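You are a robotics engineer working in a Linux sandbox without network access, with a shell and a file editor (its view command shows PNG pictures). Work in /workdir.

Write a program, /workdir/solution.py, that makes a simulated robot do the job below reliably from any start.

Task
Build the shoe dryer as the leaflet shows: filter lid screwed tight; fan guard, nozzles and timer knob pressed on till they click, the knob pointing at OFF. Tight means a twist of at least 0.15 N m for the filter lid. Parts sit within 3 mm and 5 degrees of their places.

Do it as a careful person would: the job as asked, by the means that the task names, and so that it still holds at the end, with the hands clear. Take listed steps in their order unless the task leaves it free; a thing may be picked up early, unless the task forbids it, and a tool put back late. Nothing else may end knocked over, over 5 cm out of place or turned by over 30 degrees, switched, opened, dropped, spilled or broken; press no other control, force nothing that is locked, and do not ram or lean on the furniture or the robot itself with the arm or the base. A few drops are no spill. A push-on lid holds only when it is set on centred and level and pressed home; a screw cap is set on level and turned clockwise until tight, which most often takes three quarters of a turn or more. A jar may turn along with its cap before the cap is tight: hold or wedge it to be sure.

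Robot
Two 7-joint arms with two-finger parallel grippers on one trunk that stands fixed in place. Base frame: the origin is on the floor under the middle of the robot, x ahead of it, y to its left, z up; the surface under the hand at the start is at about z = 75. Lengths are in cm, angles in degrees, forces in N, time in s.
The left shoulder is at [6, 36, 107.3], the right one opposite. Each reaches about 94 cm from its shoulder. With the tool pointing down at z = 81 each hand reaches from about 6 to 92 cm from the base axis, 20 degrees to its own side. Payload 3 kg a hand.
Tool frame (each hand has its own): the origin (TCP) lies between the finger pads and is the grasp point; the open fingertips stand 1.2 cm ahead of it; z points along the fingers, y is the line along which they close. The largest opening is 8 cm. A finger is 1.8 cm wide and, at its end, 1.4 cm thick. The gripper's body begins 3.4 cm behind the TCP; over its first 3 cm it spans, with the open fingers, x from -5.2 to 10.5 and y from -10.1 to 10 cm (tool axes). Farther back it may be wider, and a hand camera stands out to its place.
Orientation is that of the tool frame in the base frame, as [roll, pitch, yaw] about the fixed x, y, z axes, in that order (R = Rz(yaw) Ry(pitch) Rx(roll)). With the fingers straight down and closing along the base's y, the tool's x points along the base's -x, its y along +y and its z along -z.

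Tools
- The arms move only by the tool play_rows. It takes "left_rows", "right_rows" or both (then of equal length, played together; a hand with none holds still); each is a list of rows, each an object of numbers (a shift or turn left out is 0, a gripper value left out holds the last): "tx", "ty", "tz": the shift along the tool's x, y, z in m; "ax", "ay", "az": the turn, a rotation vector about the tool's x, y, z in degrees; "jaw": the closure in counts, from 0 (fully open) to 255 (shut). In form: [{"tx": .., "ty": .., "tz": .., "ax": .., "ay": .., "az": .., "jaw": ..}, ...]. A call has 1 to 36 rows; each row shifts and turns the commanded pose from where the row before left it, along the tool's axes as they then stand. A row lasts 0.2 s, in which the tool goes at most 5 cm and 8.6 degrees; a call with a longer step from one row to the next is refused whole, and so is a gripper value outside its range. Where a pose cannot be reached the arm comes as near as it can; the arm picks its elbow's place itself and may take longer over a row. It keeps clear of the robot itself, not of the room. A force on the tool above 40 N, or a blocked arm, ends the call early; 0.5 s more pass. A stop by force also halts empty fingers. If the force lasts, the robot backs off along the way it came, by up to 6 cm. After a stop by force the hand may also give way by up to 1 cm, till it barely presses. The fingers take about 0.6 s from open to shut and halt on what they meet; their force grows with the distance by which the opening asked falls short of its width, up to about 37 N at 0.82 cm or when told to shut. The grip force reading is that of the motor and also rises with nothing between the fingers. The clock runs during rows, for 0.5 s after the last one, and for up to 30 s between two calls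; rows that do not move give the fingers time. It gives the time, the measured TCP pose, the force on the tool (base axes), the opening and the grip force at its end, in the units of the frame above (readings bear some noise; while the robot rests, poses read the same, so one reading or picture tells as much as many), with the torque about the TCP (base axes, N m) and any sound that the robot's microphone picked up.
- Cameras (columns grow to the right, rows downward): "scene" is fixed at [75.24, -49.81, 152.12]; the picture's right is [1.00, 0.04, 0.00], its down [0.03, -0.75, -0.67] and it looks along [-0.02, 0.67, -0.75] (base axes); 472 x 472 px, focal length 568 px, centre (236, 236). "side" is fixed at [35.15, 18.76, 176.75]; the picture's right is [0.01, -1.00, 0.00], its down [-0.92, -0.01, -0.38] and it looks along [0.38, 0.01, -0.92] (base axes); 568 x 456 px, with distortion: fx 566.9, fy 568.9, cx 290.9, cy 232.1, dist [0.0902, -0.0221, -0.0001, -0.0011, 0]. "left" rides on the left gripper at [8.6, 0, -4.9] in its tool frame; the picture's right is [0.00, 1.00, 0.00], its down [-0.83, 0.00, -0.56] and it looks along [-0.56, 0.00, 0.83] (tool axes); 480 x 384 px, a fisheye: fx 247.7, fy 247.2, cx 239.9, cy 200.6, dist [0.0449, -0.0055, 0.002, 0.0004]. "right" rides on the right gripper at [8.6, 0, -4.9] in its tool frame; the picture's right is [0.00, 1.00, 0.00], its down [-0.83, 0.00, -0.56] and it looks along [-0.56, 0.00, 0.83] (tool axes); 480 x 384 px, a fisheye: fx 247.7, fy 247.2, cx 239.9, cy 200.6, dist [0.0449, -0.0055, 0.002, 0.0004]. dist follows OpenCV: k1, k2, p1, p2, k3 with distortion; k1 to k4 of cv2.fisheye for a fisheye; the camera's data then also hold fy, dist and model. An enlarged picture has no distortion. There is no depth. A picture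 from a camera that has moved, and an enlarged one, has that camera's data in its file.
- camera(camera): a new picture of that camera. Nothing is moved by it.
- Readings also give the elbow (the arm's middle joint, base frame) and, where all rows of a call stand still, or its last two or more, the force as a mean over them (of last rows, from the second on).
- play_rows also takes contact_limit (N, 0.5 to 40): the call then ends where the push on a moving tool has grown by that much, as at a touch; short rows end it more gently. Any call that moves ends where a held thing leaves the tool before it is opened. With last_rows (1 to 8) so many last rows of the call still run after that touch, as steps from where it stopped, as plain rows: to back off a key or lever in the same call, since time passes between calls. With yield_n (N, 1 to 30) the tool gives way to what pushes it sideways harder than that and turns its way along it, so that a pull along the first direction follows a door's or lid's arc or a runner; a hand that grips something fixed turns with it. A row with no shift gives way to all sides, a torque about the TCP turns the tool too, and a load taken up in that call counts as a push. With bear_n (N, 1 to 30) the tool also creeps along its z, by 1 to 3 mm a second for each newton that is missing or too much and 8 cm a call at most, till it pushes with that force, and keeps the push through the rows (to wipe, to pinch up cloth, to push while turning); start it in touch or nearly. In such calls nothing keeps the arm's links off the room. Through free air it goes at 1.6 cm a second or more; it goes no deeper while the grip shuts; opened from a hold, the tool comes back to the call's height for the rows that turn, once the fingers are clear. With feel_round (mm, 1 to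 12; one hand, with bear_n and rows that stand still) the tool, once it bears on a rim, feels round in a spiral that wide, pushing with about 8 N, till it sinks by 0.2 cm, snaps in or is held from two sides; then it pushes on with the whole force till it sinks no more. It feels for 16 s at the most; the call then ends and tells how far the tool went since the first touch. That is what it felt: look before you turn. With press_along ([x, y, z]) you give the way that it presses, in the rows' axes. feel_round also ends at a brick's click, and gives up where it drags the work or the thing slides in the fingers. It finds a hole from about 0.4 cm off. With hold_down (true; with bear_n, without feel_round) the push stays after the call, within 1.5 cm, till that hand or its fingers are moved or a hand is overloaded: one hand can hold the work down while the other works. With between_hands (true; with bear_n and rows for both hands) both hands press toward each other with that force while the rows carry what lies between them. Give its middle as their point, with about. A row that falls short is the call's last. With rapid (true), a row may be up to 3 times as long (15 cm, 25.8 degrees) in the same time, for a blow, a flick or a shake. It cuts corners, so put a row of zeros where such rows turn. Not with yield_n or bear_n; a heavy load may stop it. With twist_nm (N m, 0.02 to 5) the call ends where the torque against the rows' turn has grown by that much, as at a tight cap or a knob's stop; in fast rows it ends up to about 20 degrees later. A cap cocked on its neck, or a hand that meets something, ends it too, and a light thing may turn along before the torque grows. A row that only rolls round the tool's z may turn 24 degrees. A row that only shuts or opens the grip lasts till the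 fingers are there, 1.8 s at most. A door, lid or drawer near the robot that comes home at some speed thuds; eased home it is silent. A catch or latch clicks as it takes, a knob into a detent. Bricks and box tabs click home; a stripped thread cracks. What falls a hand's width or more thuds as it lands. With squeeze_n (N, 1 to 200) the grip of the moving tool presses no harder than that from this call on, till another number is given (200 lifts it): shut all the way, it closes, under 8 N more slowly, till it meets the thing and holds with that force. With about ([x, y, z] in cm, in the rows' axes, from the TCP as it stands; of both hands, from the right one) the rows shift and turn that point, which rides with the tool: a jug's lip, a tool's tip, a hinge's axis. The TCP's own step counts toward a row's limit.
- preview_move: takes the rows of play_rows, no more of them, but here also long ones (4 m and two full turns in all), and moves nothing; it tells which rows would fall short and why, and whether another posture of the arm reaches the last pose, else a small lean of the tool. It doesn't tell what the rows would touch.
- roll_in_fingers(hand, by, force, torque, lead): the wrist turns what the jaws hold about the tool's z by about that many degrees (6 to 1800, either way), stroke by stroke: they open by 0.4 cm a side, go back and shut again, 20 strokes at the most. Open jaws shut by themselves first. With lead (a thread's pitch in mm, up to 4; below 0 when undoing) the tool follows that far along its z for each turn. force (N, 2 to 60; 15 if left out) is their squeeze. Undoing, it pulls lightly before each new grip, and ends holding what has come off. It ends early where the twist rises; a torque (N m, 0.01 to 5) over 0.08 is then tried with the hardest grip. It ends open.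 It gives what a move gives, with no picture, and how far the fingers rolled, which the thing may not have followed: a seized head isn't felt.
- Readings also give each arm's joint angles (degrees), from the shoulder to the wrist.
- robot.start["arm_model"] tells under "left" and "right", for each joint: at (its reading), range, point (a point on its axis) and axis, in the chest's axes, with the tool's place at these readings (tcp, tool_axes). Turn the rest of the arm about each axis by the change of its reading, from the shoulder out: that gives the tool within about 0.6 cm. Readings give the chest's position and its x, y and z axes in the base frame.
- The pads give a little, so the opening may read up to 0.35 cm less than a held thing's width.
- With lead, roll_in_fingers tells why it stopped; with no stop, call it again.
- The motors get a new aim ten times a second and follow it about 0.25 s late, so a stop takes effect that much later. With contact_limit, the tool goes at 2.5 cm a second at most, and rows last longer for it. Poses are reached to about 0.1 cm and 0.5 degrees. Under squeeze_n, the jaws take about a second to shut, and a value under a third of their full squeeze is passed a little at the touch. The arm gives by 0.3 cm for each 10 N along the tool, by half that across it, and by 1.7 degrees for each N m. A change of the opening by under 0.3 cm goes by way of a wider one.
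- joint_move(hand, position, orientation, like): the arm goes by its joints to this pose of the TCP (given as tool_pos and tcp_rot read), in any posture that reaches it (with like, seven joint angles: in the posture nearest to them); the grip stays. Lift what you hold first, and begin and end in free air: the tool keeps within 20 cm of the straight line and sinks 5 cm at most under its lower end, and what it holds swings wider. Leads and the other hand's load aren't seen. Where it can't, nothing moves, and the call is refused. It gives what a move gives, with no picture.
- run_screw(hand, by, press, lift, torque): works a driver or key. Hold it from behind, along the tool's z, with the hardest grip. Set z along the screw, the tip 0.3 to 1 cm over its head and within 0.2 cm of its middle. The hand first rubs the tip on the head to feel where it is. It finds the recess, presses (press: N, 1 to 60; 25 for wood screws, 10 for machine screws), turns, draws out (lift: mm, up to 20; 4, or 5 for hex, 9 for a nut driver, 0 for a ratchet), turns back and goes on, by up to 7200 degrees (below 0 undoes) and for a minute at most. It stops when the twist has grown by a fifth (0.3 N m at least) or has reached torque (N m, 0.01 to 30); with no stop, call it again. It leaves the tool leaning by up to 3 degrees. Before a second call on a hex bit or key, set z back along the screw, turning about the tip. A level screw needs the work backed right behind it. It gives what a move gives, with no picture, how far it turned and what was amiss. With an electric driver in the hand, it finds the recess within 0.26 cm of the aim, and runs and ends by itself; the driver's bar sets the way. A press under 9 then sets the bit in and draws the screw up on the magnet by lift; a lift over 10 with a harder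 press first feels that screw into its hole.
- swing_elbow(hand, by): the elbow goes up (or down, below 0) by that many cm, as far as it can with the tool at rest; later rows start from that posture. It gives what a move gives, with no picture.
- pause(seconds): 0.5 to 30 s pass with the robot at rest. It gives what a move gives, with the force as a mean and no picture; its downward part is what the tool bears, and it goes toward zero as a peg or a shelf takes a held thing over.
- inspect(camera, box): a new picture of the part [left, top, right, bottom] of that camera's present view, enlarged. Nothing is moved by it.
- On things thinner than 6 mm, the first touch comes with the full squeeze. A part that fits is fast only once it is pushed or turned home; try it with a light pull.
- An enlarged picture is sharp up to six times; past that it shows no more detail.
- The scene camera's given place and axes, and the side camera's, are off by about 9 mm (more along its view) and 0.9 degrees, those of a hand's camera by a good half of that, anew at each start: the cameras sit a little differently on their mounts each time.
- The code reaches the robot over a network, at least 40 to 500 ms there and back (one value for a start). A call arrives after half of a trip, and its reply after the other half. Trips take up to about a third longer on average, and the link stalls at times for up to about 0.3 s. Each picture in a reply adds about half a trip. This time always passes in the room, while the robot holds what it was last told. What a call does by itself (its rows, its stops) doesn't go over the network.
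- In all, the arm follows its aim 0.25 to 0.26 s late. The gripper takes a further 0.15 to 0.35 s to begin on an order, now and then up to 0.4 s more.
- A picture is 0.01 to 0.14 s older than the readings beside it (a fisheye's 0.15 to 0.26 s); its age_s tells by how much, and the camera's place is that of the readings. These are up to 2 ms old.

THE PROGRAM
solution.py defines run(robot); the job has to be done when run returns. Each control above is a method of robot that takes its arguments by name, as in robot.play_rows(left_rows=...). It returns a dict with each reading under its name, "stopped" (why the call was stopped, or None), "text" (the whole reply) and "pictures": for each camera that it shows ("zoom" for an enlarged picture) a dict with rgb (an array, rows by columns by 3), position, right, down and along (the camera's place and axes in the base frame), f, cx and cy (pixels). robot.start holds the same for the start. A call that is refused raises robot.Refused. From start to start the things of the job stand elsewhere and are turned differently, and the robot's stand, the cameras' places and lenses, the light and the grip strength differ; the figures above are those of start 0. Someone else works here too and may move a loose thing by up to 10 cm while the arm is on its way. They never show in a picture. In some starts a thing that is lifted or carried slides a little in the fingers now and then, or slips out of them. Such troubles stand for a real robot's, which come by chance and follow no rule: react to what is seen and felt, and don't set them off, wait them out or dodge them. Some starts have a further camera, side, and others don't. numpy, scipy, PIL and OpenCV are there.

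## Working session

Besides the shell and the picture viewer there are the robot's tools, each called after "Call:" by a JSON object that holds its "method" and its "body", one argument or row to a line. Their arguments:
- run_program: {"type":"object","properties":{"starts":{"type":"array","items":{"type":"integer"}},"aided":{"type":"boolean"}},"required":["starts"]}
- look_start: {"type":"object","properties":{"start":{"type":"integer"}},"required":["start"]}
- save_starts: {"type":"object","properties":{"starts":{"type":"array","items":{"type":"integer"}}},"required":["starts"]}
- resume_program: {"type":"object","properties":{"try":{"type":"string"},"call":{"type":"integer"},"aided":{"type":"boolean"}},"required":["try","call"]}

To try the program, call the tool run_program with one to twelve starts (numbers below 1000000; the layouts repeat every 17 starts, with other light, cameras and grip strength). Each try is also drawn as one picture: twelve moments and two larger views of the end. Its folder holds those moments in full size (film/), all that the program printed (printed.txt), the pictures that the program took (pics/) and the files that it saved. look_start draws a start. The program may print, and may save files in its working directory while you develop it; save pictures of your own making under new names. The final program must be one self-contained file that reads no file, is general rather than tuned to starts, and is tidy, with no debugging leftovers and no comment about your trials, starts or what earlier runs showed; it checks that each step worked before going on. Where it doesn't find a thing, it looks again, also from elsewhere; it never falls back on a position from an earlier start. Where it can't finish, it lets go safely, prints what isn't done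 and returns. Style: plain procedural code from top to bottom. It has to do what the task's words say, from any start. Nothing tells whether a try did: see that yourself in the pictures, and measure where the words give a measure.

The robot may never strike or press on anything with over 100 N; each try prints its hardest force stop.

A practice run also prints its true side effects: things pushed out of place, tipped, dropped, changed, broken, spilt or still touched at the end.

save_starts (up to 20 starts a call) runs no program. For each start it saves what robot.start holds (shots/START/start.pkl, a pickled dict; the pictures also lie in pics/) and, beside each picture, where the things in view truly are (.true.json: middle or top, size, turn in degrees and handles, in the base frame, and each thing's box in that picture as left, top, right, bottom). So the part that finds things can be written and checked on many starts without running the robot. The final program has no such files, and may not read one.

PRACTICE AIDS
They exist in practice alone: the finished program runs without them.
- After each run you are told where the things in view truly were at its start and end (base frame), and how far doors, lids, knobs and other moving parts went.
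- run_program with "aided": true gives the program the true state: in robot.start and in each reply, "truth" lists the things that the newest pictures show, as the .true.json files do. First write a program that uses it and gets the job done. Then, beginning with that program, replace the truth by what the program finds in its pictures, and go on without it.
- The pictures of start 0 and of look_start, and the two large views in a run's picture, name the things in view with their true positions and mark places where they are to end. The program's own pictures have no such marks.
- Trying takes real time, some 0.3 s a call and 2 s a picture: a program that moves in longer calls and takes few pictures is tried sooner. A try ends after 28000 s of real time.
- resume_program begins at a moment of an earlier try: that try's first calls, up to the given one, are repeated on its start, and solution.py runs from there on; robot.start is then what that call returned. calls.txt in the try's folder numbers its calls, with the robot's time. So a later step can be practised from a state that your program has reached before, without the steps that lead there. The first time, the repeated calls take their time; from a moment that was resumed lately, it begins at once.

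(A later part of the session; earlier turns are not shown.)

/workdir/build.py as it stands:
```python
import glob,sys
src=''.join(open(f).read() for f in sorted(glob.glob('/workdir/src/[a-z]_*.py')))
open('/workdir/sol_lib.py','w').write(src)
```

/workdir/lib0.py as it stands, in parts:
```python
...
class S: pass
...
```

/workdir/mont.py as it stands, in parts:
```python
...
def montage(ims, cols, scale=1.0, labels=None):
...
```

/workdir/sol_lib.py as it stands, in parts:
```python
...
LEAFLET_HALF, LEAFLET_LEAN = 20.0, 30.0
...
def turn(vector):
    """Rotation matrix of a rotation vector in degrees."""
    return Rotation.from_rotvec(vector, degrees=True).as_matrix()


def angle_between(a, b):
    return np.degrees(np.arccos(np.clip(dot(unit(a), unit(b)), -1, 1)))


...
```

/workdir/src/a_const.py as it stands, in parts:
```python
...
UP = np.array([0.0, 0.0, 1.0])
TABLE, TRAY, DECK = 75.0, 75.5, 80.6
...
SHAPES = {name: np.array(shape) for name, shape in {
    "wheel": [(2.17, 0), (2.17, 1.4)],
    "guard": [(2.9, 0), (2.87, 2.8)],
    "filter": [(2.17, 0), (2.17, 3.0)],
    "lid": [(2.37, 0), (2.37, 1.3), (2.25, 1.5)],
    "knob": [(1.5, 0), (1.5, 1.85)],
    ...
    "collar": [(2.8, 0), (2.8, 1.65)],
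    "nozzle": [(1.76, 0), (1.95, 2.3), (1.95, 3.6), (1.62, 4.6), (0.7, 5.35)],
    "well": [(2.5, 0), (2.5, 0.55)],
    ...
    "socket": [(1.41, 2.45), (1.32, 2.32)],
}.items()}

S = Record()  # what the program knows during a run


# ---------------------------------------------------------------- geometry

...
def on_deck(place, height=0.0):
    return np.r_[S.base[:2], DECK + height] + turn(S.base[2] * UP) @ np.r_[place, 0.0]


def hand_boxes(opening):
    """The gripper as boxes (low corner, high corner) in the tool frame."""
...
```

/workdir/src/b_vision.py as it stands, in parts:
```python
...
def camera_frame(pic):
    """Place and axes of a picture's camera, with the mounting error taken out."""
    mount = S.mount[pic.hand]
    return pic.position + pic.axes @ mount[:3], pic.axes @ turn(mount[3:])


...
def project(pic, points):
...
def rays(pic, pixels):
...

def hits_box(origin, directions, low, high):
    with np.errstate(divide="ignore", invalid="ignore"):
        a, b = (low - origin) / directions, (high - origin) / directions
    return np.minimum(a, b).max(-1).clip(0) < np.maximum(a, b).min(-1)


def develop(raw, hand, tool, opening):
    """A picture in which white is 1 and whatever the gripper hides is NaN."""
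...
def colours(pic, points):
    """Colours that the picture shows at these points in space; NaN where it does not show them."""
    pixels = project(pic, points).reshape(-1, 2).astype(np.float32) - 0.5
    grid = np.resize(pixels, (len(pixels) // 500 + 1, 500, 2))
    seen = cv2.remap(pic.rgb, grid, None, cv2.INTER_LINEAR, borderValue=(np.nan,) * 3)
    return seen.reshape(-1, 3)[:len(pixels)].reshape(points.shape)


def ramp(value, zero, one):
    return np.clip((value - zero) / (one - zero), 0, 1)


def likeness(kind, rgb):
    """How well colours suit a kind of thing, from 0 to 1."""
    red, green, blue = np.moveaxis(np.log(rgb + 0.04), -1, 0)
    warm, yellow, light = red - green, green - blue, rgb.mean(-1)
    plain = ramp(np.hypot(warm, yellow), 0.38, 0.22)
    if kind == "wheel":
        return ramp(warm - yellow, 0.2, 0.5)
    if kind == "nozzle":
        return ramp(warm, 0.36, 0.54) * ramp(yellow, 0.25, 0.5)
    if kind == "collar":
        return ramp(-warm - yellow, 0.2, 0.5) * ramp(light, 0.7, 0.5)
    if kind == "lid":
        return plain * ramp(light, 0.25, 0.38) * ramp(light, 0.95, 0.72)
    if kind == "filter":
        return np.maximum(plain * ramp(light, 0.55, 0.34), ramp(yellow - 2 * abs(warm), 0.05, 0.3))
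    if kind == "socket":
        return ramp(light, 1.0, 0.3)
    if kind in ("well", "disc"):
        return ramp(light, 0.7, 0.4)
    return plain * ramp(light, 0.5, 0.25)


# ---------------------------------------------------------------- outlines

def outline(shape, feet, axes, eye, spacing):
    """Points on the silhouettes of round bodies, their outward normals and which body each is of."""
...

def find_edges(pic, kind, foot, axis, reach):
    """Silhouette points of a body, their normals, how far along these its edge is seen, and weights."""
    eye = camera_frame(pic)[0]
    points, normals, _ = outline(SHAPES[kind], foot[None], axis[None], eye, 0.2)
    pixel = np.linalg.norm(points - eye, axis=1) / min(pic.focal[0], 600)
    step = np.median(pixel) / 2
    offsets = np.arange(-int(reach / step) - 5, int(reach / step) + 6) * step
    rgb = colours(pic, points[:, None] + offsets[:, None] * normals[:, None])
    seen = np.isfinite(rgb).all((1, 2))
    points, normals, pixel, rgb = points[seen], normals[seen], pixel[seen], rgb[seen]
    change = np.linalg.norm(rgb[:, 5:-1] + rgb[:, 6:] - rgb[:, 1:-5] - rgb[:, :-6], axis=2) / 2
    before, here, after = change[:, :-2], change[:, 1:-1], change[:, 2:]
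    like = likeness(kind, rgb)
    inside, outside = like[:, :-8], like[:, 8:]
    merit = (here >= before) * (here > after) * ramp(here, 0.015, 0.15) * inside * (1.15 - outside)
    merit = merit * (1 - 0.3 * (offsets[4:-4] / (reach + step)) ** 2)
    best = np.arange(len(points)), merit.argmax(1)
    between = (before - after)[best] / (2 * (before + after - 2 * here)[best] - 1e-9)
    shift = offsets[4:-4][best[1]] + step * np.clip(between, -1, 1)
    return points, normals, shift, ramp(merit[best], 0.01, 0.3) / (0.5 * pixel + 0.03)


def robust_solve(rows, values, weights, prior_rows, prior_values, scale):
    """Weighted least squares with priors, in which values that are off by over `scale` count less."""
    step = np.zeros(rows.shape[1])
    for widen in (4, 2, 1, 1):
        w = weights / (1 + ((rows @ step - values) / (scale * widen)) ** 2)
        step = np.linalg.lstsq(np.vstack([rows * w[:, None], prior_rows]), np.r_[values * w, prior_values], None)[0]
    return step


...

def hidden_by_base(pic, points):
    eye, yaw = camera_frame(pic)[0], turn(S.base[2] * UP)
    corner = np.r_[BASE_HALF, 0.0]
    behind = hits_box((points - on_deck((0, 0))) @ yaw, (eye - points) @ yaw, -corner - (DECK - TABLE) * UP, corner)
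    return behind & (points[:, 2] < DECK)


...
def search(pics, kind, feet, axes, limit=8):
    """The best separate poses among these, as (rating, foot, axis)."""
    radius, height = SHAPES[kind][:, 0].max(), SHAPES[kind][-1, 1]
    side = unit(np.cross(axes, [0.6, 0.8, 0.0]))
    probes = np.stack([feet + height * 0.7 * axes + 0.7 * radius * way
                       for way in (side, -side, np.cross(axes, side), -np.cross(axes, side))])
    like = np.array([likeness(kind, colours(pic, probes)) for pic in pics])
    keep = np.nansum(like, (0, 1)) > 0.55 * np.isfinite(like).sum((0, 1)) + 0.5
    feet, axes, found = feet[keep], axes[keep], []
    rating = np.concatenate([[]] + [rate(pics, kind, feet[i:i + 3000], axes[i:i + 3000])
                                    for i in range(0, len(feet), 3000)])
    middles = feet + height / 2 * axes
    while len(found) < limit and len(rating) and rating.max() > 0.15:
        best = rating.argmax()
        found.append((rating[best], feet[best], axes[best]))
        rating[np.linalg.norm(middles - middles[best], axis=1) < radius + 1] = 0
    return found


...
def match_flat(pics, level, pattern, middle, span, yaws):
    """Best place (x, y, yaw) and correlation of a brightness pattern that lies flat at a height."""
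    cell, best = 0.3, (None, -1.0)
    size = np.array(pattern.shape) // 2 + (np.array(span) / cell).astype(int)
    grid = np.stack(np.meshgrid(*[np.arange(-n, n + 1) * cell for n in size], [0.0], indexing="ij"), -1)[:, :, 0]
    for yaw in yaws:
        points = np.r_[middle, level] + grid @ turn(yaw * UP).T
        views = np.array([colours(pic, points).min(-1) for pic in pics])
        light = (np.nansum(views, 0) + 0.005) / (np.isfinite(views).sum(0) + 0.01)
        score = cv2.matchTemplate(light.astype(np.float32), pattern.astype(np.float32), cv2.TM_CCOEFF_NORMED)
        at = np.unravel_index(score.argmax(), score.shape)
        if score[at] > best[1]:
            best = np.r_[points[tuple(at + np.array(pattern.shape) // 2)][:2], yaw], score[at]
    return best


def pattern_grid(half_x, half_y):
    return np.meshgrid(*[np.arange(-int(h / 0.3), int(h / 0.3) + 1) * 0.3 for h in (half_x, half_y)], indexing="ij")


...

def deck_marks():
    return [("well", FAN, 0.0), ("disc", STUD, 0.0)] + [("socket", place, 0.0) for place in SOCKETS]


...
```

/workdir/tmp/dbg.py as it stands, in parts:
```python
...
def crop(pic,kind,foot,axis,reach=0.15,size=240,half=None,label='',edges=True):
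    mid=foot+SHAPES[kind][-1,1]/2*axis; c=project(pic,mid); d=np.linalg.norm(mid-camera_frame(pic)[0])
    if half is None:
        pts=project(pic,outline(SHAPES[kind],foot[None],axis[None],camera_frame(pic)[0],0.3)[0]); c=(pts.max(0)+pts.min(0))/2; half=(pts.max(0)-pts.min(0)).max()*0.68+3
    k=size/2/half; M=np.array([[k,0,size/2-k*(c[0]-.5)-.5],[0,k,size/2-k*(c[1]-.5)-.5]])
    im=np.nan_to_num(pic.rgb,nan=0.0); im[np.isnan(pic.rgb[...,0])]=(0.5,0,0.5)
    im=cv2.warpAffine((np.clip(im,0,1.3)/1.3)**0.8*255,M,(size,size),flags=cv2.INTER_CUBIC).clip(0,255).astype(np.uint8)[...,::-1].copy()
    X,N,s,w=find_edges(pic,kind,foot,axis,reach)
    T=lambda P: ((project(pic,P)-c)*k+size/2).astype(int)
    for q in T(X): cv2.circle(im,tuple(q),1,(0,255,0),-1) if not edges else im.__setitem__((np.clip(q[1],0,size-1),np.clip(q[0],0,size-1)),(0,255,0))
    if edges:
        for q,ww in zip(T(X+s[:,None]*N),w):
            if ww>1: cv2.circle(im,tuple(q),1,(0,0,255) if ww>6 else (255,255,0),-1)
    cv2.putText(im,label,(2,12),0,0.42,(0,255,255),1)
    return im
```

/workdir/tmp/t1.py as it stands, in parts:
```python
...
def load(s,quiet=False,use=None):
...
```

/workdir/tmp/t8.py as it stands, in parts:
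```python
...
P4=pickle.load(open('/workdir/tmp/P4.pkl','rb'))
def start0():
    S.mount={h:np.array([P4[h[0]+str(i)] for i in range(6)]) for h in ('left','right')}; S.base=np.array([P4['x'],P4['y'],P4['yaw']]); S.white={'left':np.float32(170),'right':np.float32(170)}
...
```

View /workdir/tmp/a.png

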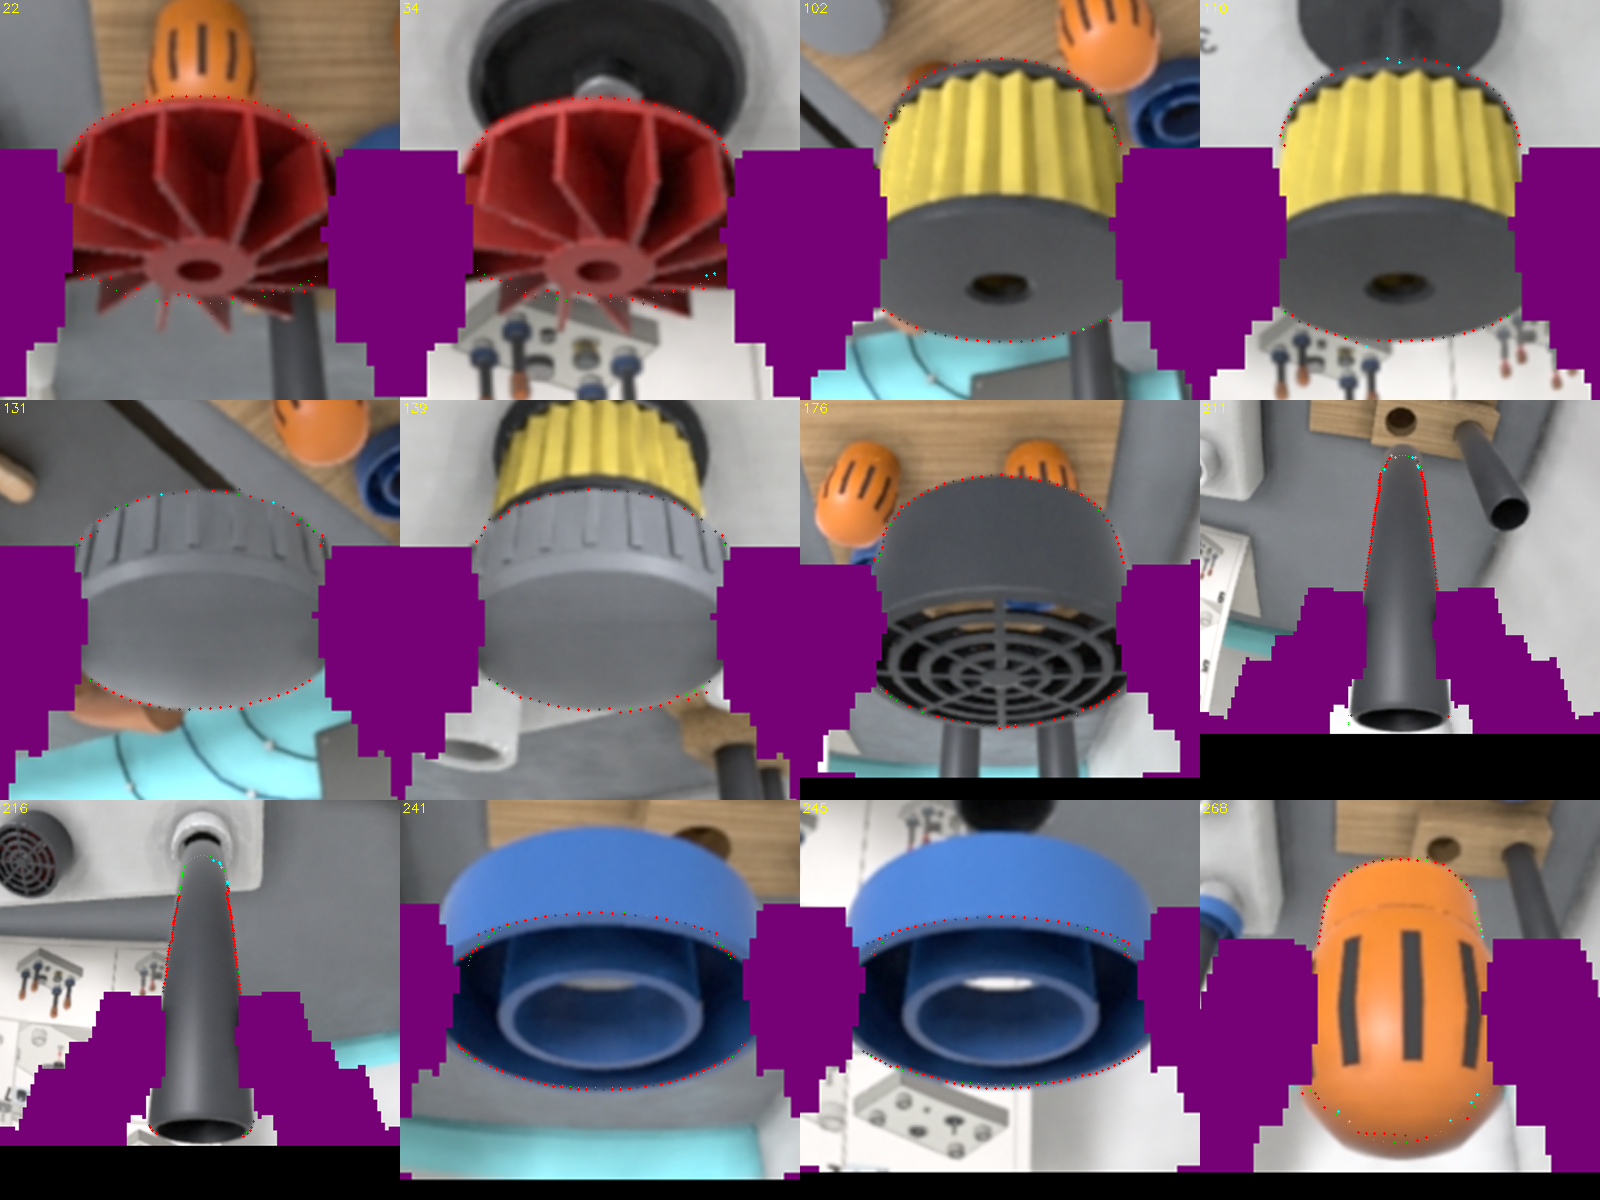

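```bash
cd /workdir/tmp; cat > t10.py <<'E'
from t8 import *
import json
start0()
D=pickle.load(open('/workdir/runs/005_start0/data.pkl','rb'))
ims=[]
# nozzle: carve (r,z) section from silhouettes; others: radial profile of the top face
p=np.array([62.01,45.01,75.5]); out=[]
for d in D:
    if 'model' in d: continue
    b=S.base; S.base=None; pic=develop(d,d['hand'],(d['p'],d['R']),8.0); S.base=b; eye=camera_frame(pic)[0]
    if angle_between(p+3.5*UP-eye,rays(pic,np.array([240,240.])))<5:
        print('view',angle_between(eye-p,UP)); im=(np.nan_to_num(pic.rgb)*170).clip(0,255).astype(np.uint8)[...,::-1].copy()
        im=cv2.resize(im,None,fx=1.6,fy=1.6,interpolation=cv2.INTER_CUBIC)
        sh=np.array([(1.74,0),(1.74,1.4),(1.95,2.3),(1.95,3.5),(1.62,4.6),(1.0,5.2),(0.3,5.4)])
        for r,z in sh:
            a=np.linspace(0,2*np.pi,50)
            for q in project(pic,p+np.c_[r*np.cos(a),r*np.sin(a),0*a+z])*1.6: cv2.circle(im,tuple(q.astype(int)),1,(0,255,0),-1)
        ims.append(im)
ims=ims[1:3]+[cv2.resize(cv2.imread('/workdir/runs/007_start0/pics/%s_zoom.png'%n),None,fx=1.6,fy=1.6) for n in ('269','281')]
cv2.imwrite('/workdir/tmp/a.png',montage(ims,2))
for kind,p,z in (('collar',np.array([P4['cx'],P4['cy'],75.5]),1.65),('wheel',np.array([P4['whx'],P4['why'],75.5]),1.4),('guard',np.array([55.12,54.2,75.5]),2.8)):
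  for d in D:
    if 'model' in d: continue
    b=S.base; S.base=None; pic=develop(d,d['hand'],(d['p'],d['R']),8.0); S.base=b; eye=camera_frame(pic)[0]
    if angle_between(p+z*UP-eye,rays(pic,np.array([240,240.])))<5 and angle_between(eye-p,UP)<45:
        r=np.arange(.1,3.1,.02); a=np.linspace(0,2*np.pi,90)
        prof=np.nanmedian(colours(pic,p+z*UP+r[:,None,None]*np.c_[np.cos(a),np.sin(a),0*a]).mean(-1),1); g=np.gradient(prof)
        print(kind,[(round(r[i],2),round(g[i]*100)) for i in range(1,len(r)-1) if abs(g[i])>max(abs(g[i-1]),abs(g[i+1]),.012)])
E
python3 t10.py && echo ok
```

```text
view 8.37249134178877
view 22.659725504500837
view 65.1190554168732
view 65.11902630452187
collar [(np.float64(1.36), 7), (np.float64(1.58), -12), (np.float64(2.58), 9), (np.float64(2.74), -1), (np.float64(2.82), -4)]
collar [(np.float64(1.38), 6), (np.float64(1.58), -15), (np.float64(2.6), 9), (np.float64(2.8), -5), (np.float64(2.98), 2)]
wheel [(np.float64(0.34), 10), (np.float64(0.76), -3), (np.float64(0.82), -6), (np.float64(1.86), 1), (np.float64(2.06), 2), (np.float64(2.26), 1)]
guard [(np.float64(0.46), -5), (np.float64(0.54), -1), (np.float64(0.74), 6), (np.float64(1.04), -6), (np.float64(1.12), -2), (np.float64(1.36), 6), (np.float64(1.64), -6), (np.float64(1.88), 1), (np.float64(1.96), 5), (np.float64(2.2), -8), (np.float64(2.56), 6), (np.float64(2.84), 5)]
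ok
```

View /workdir/tmp/a.png

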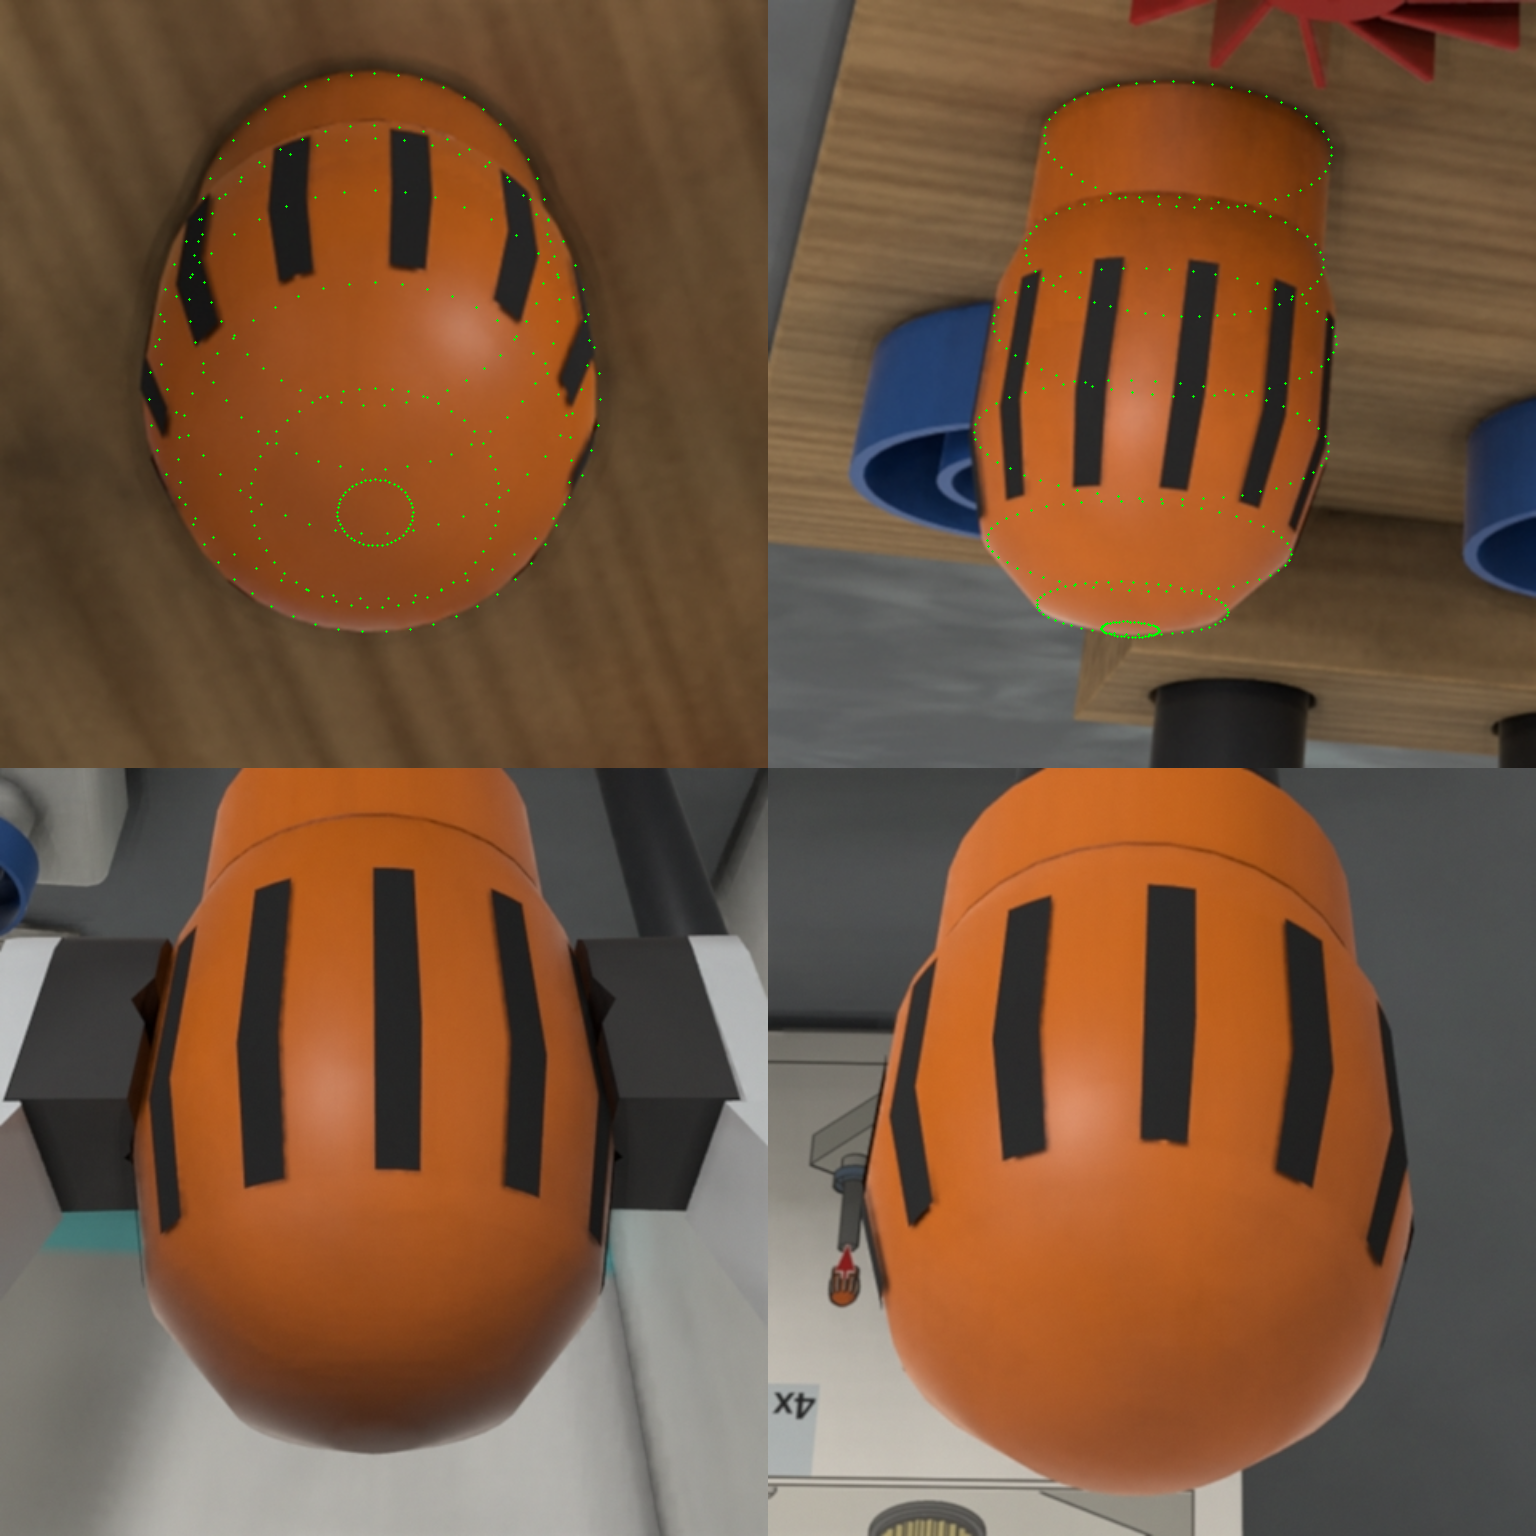

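```bash
cd /workdir; python3 - <<'E'
s=open('/workdir/src/a_const.py').read()
s=s.replace('"wheel": [(2.17, 0), (2.17, 1.4)]','"wheel": [(2.2, 0), (2.2, 0.15), (0.78, 1.4)]')
s=s.replace('[(1.76, 0), (1.95, 2.3), (1.95, 3.6), (1.62, 4.6), (0.7, 5.35)]','[(1.74, 0), (1.74, 1.35), (1.93, 2.2), (1.94, 3.6), (1.62, 4.6), (0.95, 5.2), (0.2, 5.38)]')
s=s.replace('''}.items()}
''','''}.items()}

# Circles on a part's top as (radius, +1 where the inside is the brighter, else -1).
RINGS = {"wheel": [(0.33, -1), (0.78, 1)], "guard": [(2.6, -1)], "tube": [(1.1, -1)],
         "collar": [(1.38, -1), (1.58, 1), (2.6, -1)]}
''')
open('/workdir/src/a_const.py','w').write(s)
s=open('/workdir/src/b_vision.py').read()
a=s.index('def hits_box'); b=s.index('def ramp')
s=s[:a]+'''def distance_to_box(origin, directions, low, high):
    """How far rays go till they meet a box; 1000 where they miss it."""
    with np.errstate(divide="ignore", invalid="ignore"):
        a, b = (low - origin) / directions, (high - origin) / directions
    entry = np.minimum(a, b).max(-1).clip(0)
    return np.where(entry < np.maximum(a, b).min(-1), entry, 1000)


def develop(raw, hand, tool, opening):
    """A picture in which the deck's white is 1. A fourth layer tells how far the gripper lets one see."""
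    pic = Record(hand=hand, tool=tool, position=np.array(raw["position"], float),
                 axes=np.c_[raw["right"], raw["down"], raw["along"]], centre=np.array([raw["cx"], raw["cy"]]),
                 focal=np.array([raw["f"], raw.get("fy", raw["f"])]), dist=raw.get("dist"))
    rows, columns = raw["rgb"].shape[:2]
    pixels = np.stack(np.meshgrid(np.arange(1.5, columns, 3), np.arange(1.5, rows, 3)), -1)
    origin, directions = (camera_frame(pic)[0] - tool[0]) @ tool[1], rays(pic, pixels) @ tool[1]
    sight = np.where(angle_between(directions, pic.axes[:, 2] @ tool[1]) < 62, 1000.0, 0.0)
    for low, high in np.delete(hand_boxes(opening), 3, 0):
        sight = np.minimum(sight, distance_to_box(origin, directions, low - 0.08, high + 0.08))
    pic.layers = np.dstack([cv2.GaussianBlur(raw["rgb"].astype(np.float32), (0, 0), 0.6),
                            cv2.resize(sight, (columns, rows), interpolation=cv2.INTER_NEAREST)]).astype(np.float32)
    if S.base is not None:
        deck = colours(pic, np.array([on_deck((u, v)) for u in range(-8, 9, 2) for v in range(-14, 15, 2)]))
        deck = deck[np.isfinite(deck[:, 0])]
        if len(deck) > 40:
            S.white[hand] = np.percentile(deck, 70, axis=0)
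    pic.layers[..., :3] /= S.white[hand]
    return pic


def colours(pic, points):
    """Colours that the picture shows at these points in space; NaN where it does not show them."""
    pixels = project(pic, points).reshape(-1, 2).astype(np.float32) - 0.5
    grid = np.resize(pixels, (len(pixels) // 500 + 1, 500, 2))
    seen = cv2.remap(pic.layers, grid, None, cv2.INTER_LINEAR, borderValue=(np.nan,) * 4)
    seen = seen.reshape(-1, 4)[:len(pixels)].reshape(points.shape[:-1] + (4,))
    in_sight = np.linalg.norm(points - camera_frame(pic)[0], axis=-1) < seen[..., 3]
    return np.where(in_sight[..., None], seen[..., :3], np.nan)


'''+s[b:]
a=s.index('    if kind == "nozzle"'); b=s.index('# ---------------------------------------------------------------- outlines')
s=s[:a]+'''    if kind == "nozzle":
        return ramp(warm, 0.32, 0.52) * ramp(yellow, 0.1, 0.35)
    if kind == "collar":
        return ramp(-warm - yellow, 0.2, 0.5)
    if kind == "lid":
        return 0.8 * plain * ramp(light, 0.2, 0.35) * ramp(light, 1.0, 0.72)
    if kind == "socket":
        return ramp(light, 1.1, 0.2)
    dark = plain * (0.7 * ramp(light, 0.55, 0.25) + 0.25 * ramp(light, 1.0, 0.5))
    return np.maximum(dark, ramp(yellow - 2 * abs(warm), 0.05, 0.3)) if kind == "filter" else dark


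'''+s[b:]
a=s.index('def find_edges'); b=s.index('def robust_solve')
s=s[:a]+'''def find_edges(pic, kind, foot, axis, reach):
    """Points on a body's silhouette and rings, their normals, how far along these the picture has
    its edge, and a weight for each."""
    eye, height = camera_frame(pic)[0], SHAPES[kind][-1, 1]
    rings = RINGS.get(kind, []) if angle_between(eye - foot - height * axis, axis) < 78 else []
    shapes = [(SHAPES[kind], 0)] + [(np.array([(r, height - 0.001), (r, height)]), sign) for r, sign in rings]
    lines = [outline(shape, foot[None], axis[None], eye, 0.2) for shape, _ in shapes]
    points, normals = (np.concatenate([line[i] for line in lines]) for i in (0, 1))
    signs = np.concatenate([np.full(len(line[0]), shape[1]) for line, shape in zip(lines, shapes)])[:, None]
    pixel = np.linalg.norm(points - eye, axis=1) / min(pic.focal[0], 600)
    step = np.median(pixel) / 2
    offsets = np.arange(-int(reach / step) - 9, int(reach / step) + 6) * step
    rgb = colours(pic, points[:, None] + offsets[:, None] * normals[:, None])
    seen = np.isfinite(rgb).all((1, 2))
    points, normals, signs, pixel, rgb = points[seen], normals[seen], signs[seen], pixel[seen], rgb[seen]
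    fall = (rgb[:, 4:-6] + rgb[:, 5:-5] - rgb[:, 9:-1] - rgb[:, 8:-2]) / 2
    change = np.linalg.norm(fall, axis=2)
    before, here, after = change[:, :-2], change[:, 1:-1], change[:, 2:]
    like = likeness(kind, rgb)
    inside = np.maximum(like[:, :-12], like[:, 4:-8])
    suits = np.where(signs, inside * (fall[:, 1:-1].sum(2) * signs > 0), inside * (1 - like[:, 12:]))
    shifts = offsets[8:-4] - step / 2
    merit = (here >= before) * (here > after) * ramp(here, 0.015, 0.2) * suits * (1 - 0.3 * (shifts / (reach + step)) ** 2)
    best = np.arange(len(points)), merit.argmax(1)
    between = (before - after)[best] / (2 * (before + after - 2 * here)[best] - 1e-9)
    shift = shifts[best[1]] + step * np.clip(between, -1, 1)
    return points, normals, shift, ramp(merit[best], 0.01, 0.25) / (0.5 * pixel + 0.03)


'''+s[b:]
s=s.replace("behind = hits_box((points - on_deck((0, 0))) @ yaw, (eye - points) @ yaw, -corner - (DECK - TABLE) * UP, corner)\n    return behind & (points[:, 2] < DECK)",
"local = (points - on_deck((0, 0))) @ yaw, (eye - points) @ yaw\n    return (distance_to_box(*local, -corner - (DECK - TABLE) * UP, corner) < 1) & (points[:, 2] < DECK)")
s=s.replace("keep = np.nansum(like, (0, 1)) > 0.55 *","keep = np.nansum(like, (0, 1)) > 0.45 *")
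open('/workdir/src/b_vision.py','w').write(s)
s=open('/workdir/tmp/dbg.py').read()
s=s.replace("im=np.nan_to_num(pic.rgb,nan=0.0); im[np.isnan(pic.rgb[...,0])]=(0.5,0,0.5)","im=pic.layers[...,:3].copy(); im[pic.layers[...,3]<500]+=(0.08,0,0.08)")
open('/workdir/tmp/dbg.py','w').write(s)
E
python3 build.py; cd tmp; python3 t9.py && echo ok; python3 t1.py | grep -v white | head -9
```

```text
22 wheel 0.74 [-0.17   0.     1.215] 9.9 -> 0.72 [-0.364  0.018  1.575] [ 4.01 -0.13] x at tcp -0.25 0.04
34 wheel 0.75 [-0.17  -0.     1.215] 10.0 -> 0.72 [-0.308  0.016  1.509] [ 4.84 -0.18] x at tcp -0.18 0.04
102 filter 0.68 [-0.933  0.     3.092] 5.0 -> 0.98 [-0.207  0.01   2.55 ] [ 0.59 -0.18] x at tcp -0.18 0.05
110 filter 0.65 [-0.933 -0.     3.092] 5.0 -> 0.92 [-0.144  0.007  2.507] [-0.63  0.16] x at tcp -0.17 0.06
131 lid 0.51 [0.432 0.    1.034] -10.0 -> 0.93 [-0.014 -0.016  1.423] [-1.01  0.49] x at tcp -0.04 0.04
139 lid 0.49 [-0.522 -0.     1.764] 14.8 -> 0.98 [-0.069  0.01   1.491] [-0.19 -0.18] x at tcp -0.07 0.05
176 guard 0.64 [-0.59 -0.    2.43] 9.9 -> 0.91 [0.005 0.015 2.111] [-1.44 -0.14] x at tcp -0.05 0.08
211 tube 0.61 [-0.75   0.001 12.   ] -0.0 -> 0.87 [-0.642  0.064 11.995] [ 1.96 -0.27] x at tcp -0.23 0.29
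216 tube 0.57 [-2.083 -0.001 11.747] 15.8 -> 0.87 [-0.338  0.082 12.722] [ 0.39 -0.34] x at tcp -0.25 0.28
241 collar 0.84 [0.351 0.    1.151] -5.0 -> 0.96 [-0.126  0.021  1.479] [-0.26 -0.3 ] x at tcp -0.13 0.07
245 collar 0.84 [ 0.351 -0.     1.15 ] -5.0 -> 0.94 [-0.133  0.022  1.478] [-0.15 -0.3 ] x at tcp -0.14 0.06
268 nozzle 0.79 [ 0.154 -0.     3.209] -9.9 -> 0.85 [ 0.057 -0.015  3.029] [-3.71  0.38] x at tcp -0.14 0.07
ok
1 0.76 [74.724 19.734 -2.   ] [74.902 20.044 -2.65 ] [74.8, 20.0, 80.0] -3.0 0.95 [149. 149. 141.] [129. 131. 124.] 
    [ 0.47  -0.049  0.108  0.072 -0.409  0.369] [ 0.576  0.223  0.918 -0.021  0.168 -0.187] 1.4
    fewer [ 0.017 -0.015 -0.008 -0.028  0.027  0.011  0.033  0.024 -0.008  0.006 -0.001 -0.    -0.023 -0.027 -0.027]
3 0.8 [69.4   21.979  2.   ] [69.937 21.701  2.594] [70.0, 21.7, 80.0] 2.0 0.96 [138. 141. 144.] [140. 128. 120.] 
    [-0.245  0.105  0.008 -0.305 -0.01   0.056] [-0.257 -0.099  0.942 -0.222  0.135 -0.42 ] 1.3
    fewer [-0.002  0.001 -0.027 -0.001 -0.005 -0.003 -0.016 -0.004  0.027  0.018 -0.012 -0.028 -0.033 -0.05  -0.002]
4 0.75 [74.2 25.6  0. ] [74.475 25.766  0.371] [74.4, 25.7, 80.0] 0.0 0.97 [147. 154. 151.] [134. 140. 140.] 
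    [-0.057  0.221 -0.127  0.202  0.463  0.081] [-0.144  0.34  -0.412  0.437  0.335  0.099] 1.4
    fewer [ 0.01   0.011  0.017  0.019  0.018  0.011  0.021 -0.002 -0.016  0.045  0.008 -0.001 -0.004 -0.063 -0.044]
```

View /workdir/tmp/a.png

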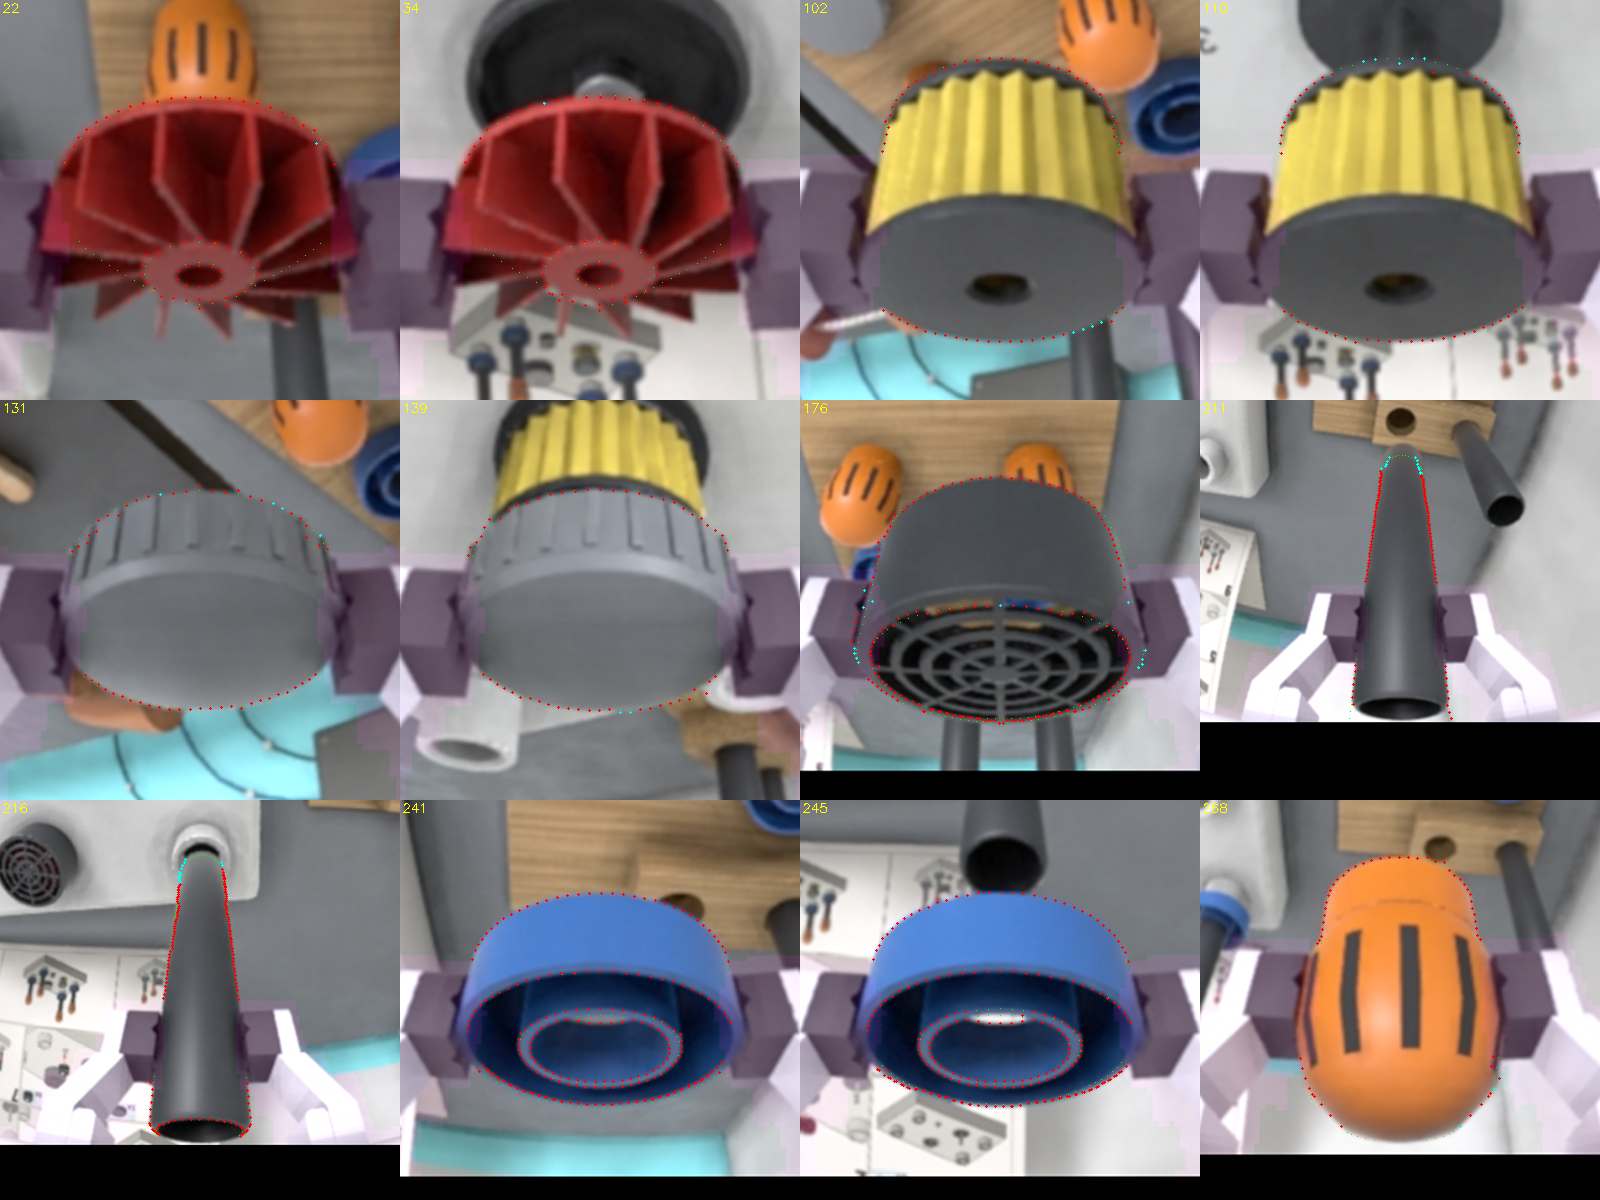

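```bash
cd /workdir; python3 - <<'E'
s=open('/workdir/src/b_vision.py').read()
s=s.replace("        views = np.array([colours(pic, points).min(-1) for pic in pics])\n",
"        views = np.array([np.where(hidden_by_base(pic, points), np.nan, colours(pic, points).min(-1)) for pic in pics])\n")
s=s.replace('''def hidden_by_base(pic, points):
''','''def hidden_by_base(pic, points):
    if S.base is None:
        return np.zeros(points.shape[:-1], bool)
''').replace("(points[:, 2] < DECK)","(points[..., 2] < DECK)")
s=s.replace('''def deck_marks():''','''def match_wall(pics):
    u, v = pattern_grid(22, 7)
    return match_flat(pics, TABLE, (v > 0) * 1.0, (64, 68), (0, 12), np.arange(-8, 9, 1))


def match_leaflet(pics):
    u, v = pattern_grid(2.5, LEAFLET_HALF + 4)
    return match_flat(pics, TABLE, (u > 0) * (abs(v) < LEAFLET_HALF) * 1.0, (93, 22), (12, 12), np.arange(-14, 15, 2))


def deck_marks():''')
open('/workdir/src/b_vision.py','w').write(s)
E
python3 build.py; cd tmp; cat > t11.py <<'E'
from t5 import *
ims=[]
for s in (1,3,4,6,8,10,11,15):
    P,D=load(s,True); t=time.time()
    w,ws=match_wall([P['L'],P['V1']]); use=[P[k] for k in ('V1','C0','C1','C3','L','R')]; l,ls=match_leaflet(use); print(s,w,round(ws,2),l,round(ls,2),round(time.time()-t,1))
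    g=np.stack(np.meshgrid(np.arange(110,36,-.2),np.arange(80,-25,-.22),[75.],indexing='ij'),-1)[:,:,0]
    v=np.array([np.where(hidden_by_base(p,g)[...,None],np.nan,colours(p,g)) for p in use]); im=(np.nan_to_num(np.nanmean(v,0))*200).clip(0,255).astype(np.uint8)[...,::-1].copy()
    T=lambda p:(int((80-p[1])/.22),int((110-p[0])/.2))
    Q=turn(w[2]*UP)[:2,:2]; cv2.line(im,T(w[:2]-Q[:,0]*25),T(w[:2]+Q[:,0]*35),(0,0,255),1)
    Q=turn(l[2]*UP)[:2,:2]; cv2.line(im,T(l[:2]-Q[:,1]*20),T(l[:2]+Q[:,1]*20),(0,0,255),1)
    ims.append(im)
cv2.imwrite('/workdir/tmp/a.png',montage(ims,4))
E
python3 t11.py 2>/dev/null
```

```text
1 [64.084 65.601  2.   ] 0.8 [95.288 20.807  8.   ] 0.84 2.0
3 [64.126 65.603  3.   ] 0.81 [ 93.529  31.702 -12.   ] 0.83 1.2
4 [63.859 70.696  3.   ] 0.82 [88.565 14.491 -4.   ] 0.62 1.0
6 [64.084 65.601  2.   ] 0.81 [96.026 30.331  4.   ] 0.87 1.8
8 [64.084 65.601  2.   ] 0.84 [94.621 27.16   2.   ] 0.82 1.6
10 [63.916 70.399  2.   ] 0.83 [91.606 33.33   4.   ] 0.86 1.6
11 [64.073 65.901  2.   ] 0.81 [96.26  14.609  2.   ] 0.84 1.1
15 [64.126 65.603  3.   ] 0.8 [91.979 16.861  2.   ] 0.85 1.1
```

View /workdir/tmp/a.png

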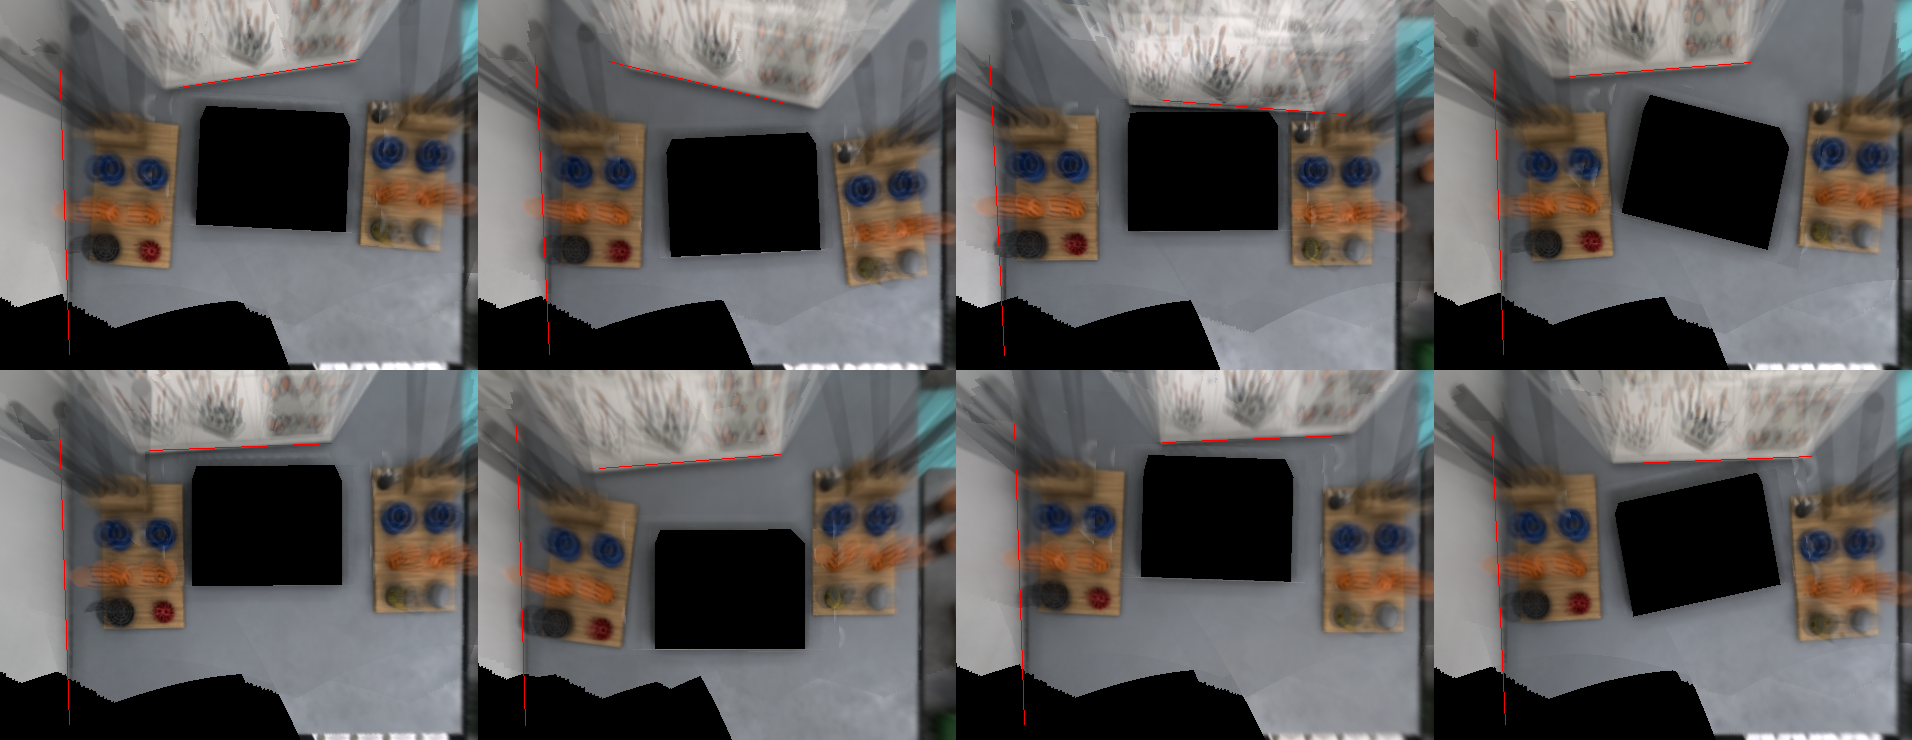

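```bash
cd /workdir/tmp; cat > t12.py <<'E'
from t5 import *
ims=[]
for s in (1,3,4,11):
    P,D=load(s,True); y=np.arange(61,69,.3)+(5 if s==4 else 0)
    for x0 in (52,75):
        g=np.stack(np.meshgrid(np.arange(x0,x0+10,.5),y,[75.],indexing='ij'),-1)[:,:,0]
        print(s,x0,y[0],(np.nanmedian(colours(P['L'],g).min(-1),0)*100).astype(int))
    for t in ('L','V1'):
        g=np.stack(np.meshgrid(np.arange(115,45,-.15),np.arange(80,-10,-.15),[75.],indexing='ij'),-1)[:,:,0]
        if s in (3,4,11): ims.append((np.nan_to_num(colours(P[t],g))*230).clip(0,255).astype(np.uint8)[...,::-1].copy())
cv2.imwrite('/workdir/tmp/a.png',montage(ims[::2]+ims[1::2],3))
E
python3 t12.py 2>/dev/null
```

```text
1 52 61.0 [50 49 48 47 47 48 47 47 46 45 40 32 34 44 54 63 73 77 80 81 84 86 89 90 90 90 90]
1 75 61.0 [41 40 40 40 40 39 39 39 38 36 33 33 34 37 41 47 54 60 64 67 70 73 76 78 79 80 80]
3 52 61.0 [35 37 37 40 39 39 40 40 39 37 31 27 31 39 49 59 66 70 73 76 78 80 83 84 84 84 84]
3 75 61.0 [22 24 26 28 29 30 30 30 30 28 26 27 28 30 34 38 43 50 56 61 64 67 70 72 75 76 77]
4 52 66.0 [45 45 45 45 44 44 44 44 43 42 38 29 32 42 51 63 68 71 74 76 79 80 82 85 87 89 90]
4 75 66.0 [20 24 28 24 27 29 30 31 31 30 28 29 30 34 37 40 45 52 57 61 65 69 72 74 77 80 82]
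11 52 61.0 [48 47 46 46 45 44 44 43 42 41 35 26 27 34 45 57 63 67 69 71 72 74 77 79 80 80 80]
11 75 61.0 [26 27 30 31 32 33 33 33 33 31 29 27 28 31 36 43 51 57 61 65 68 71 74 76 78 78 79]
```

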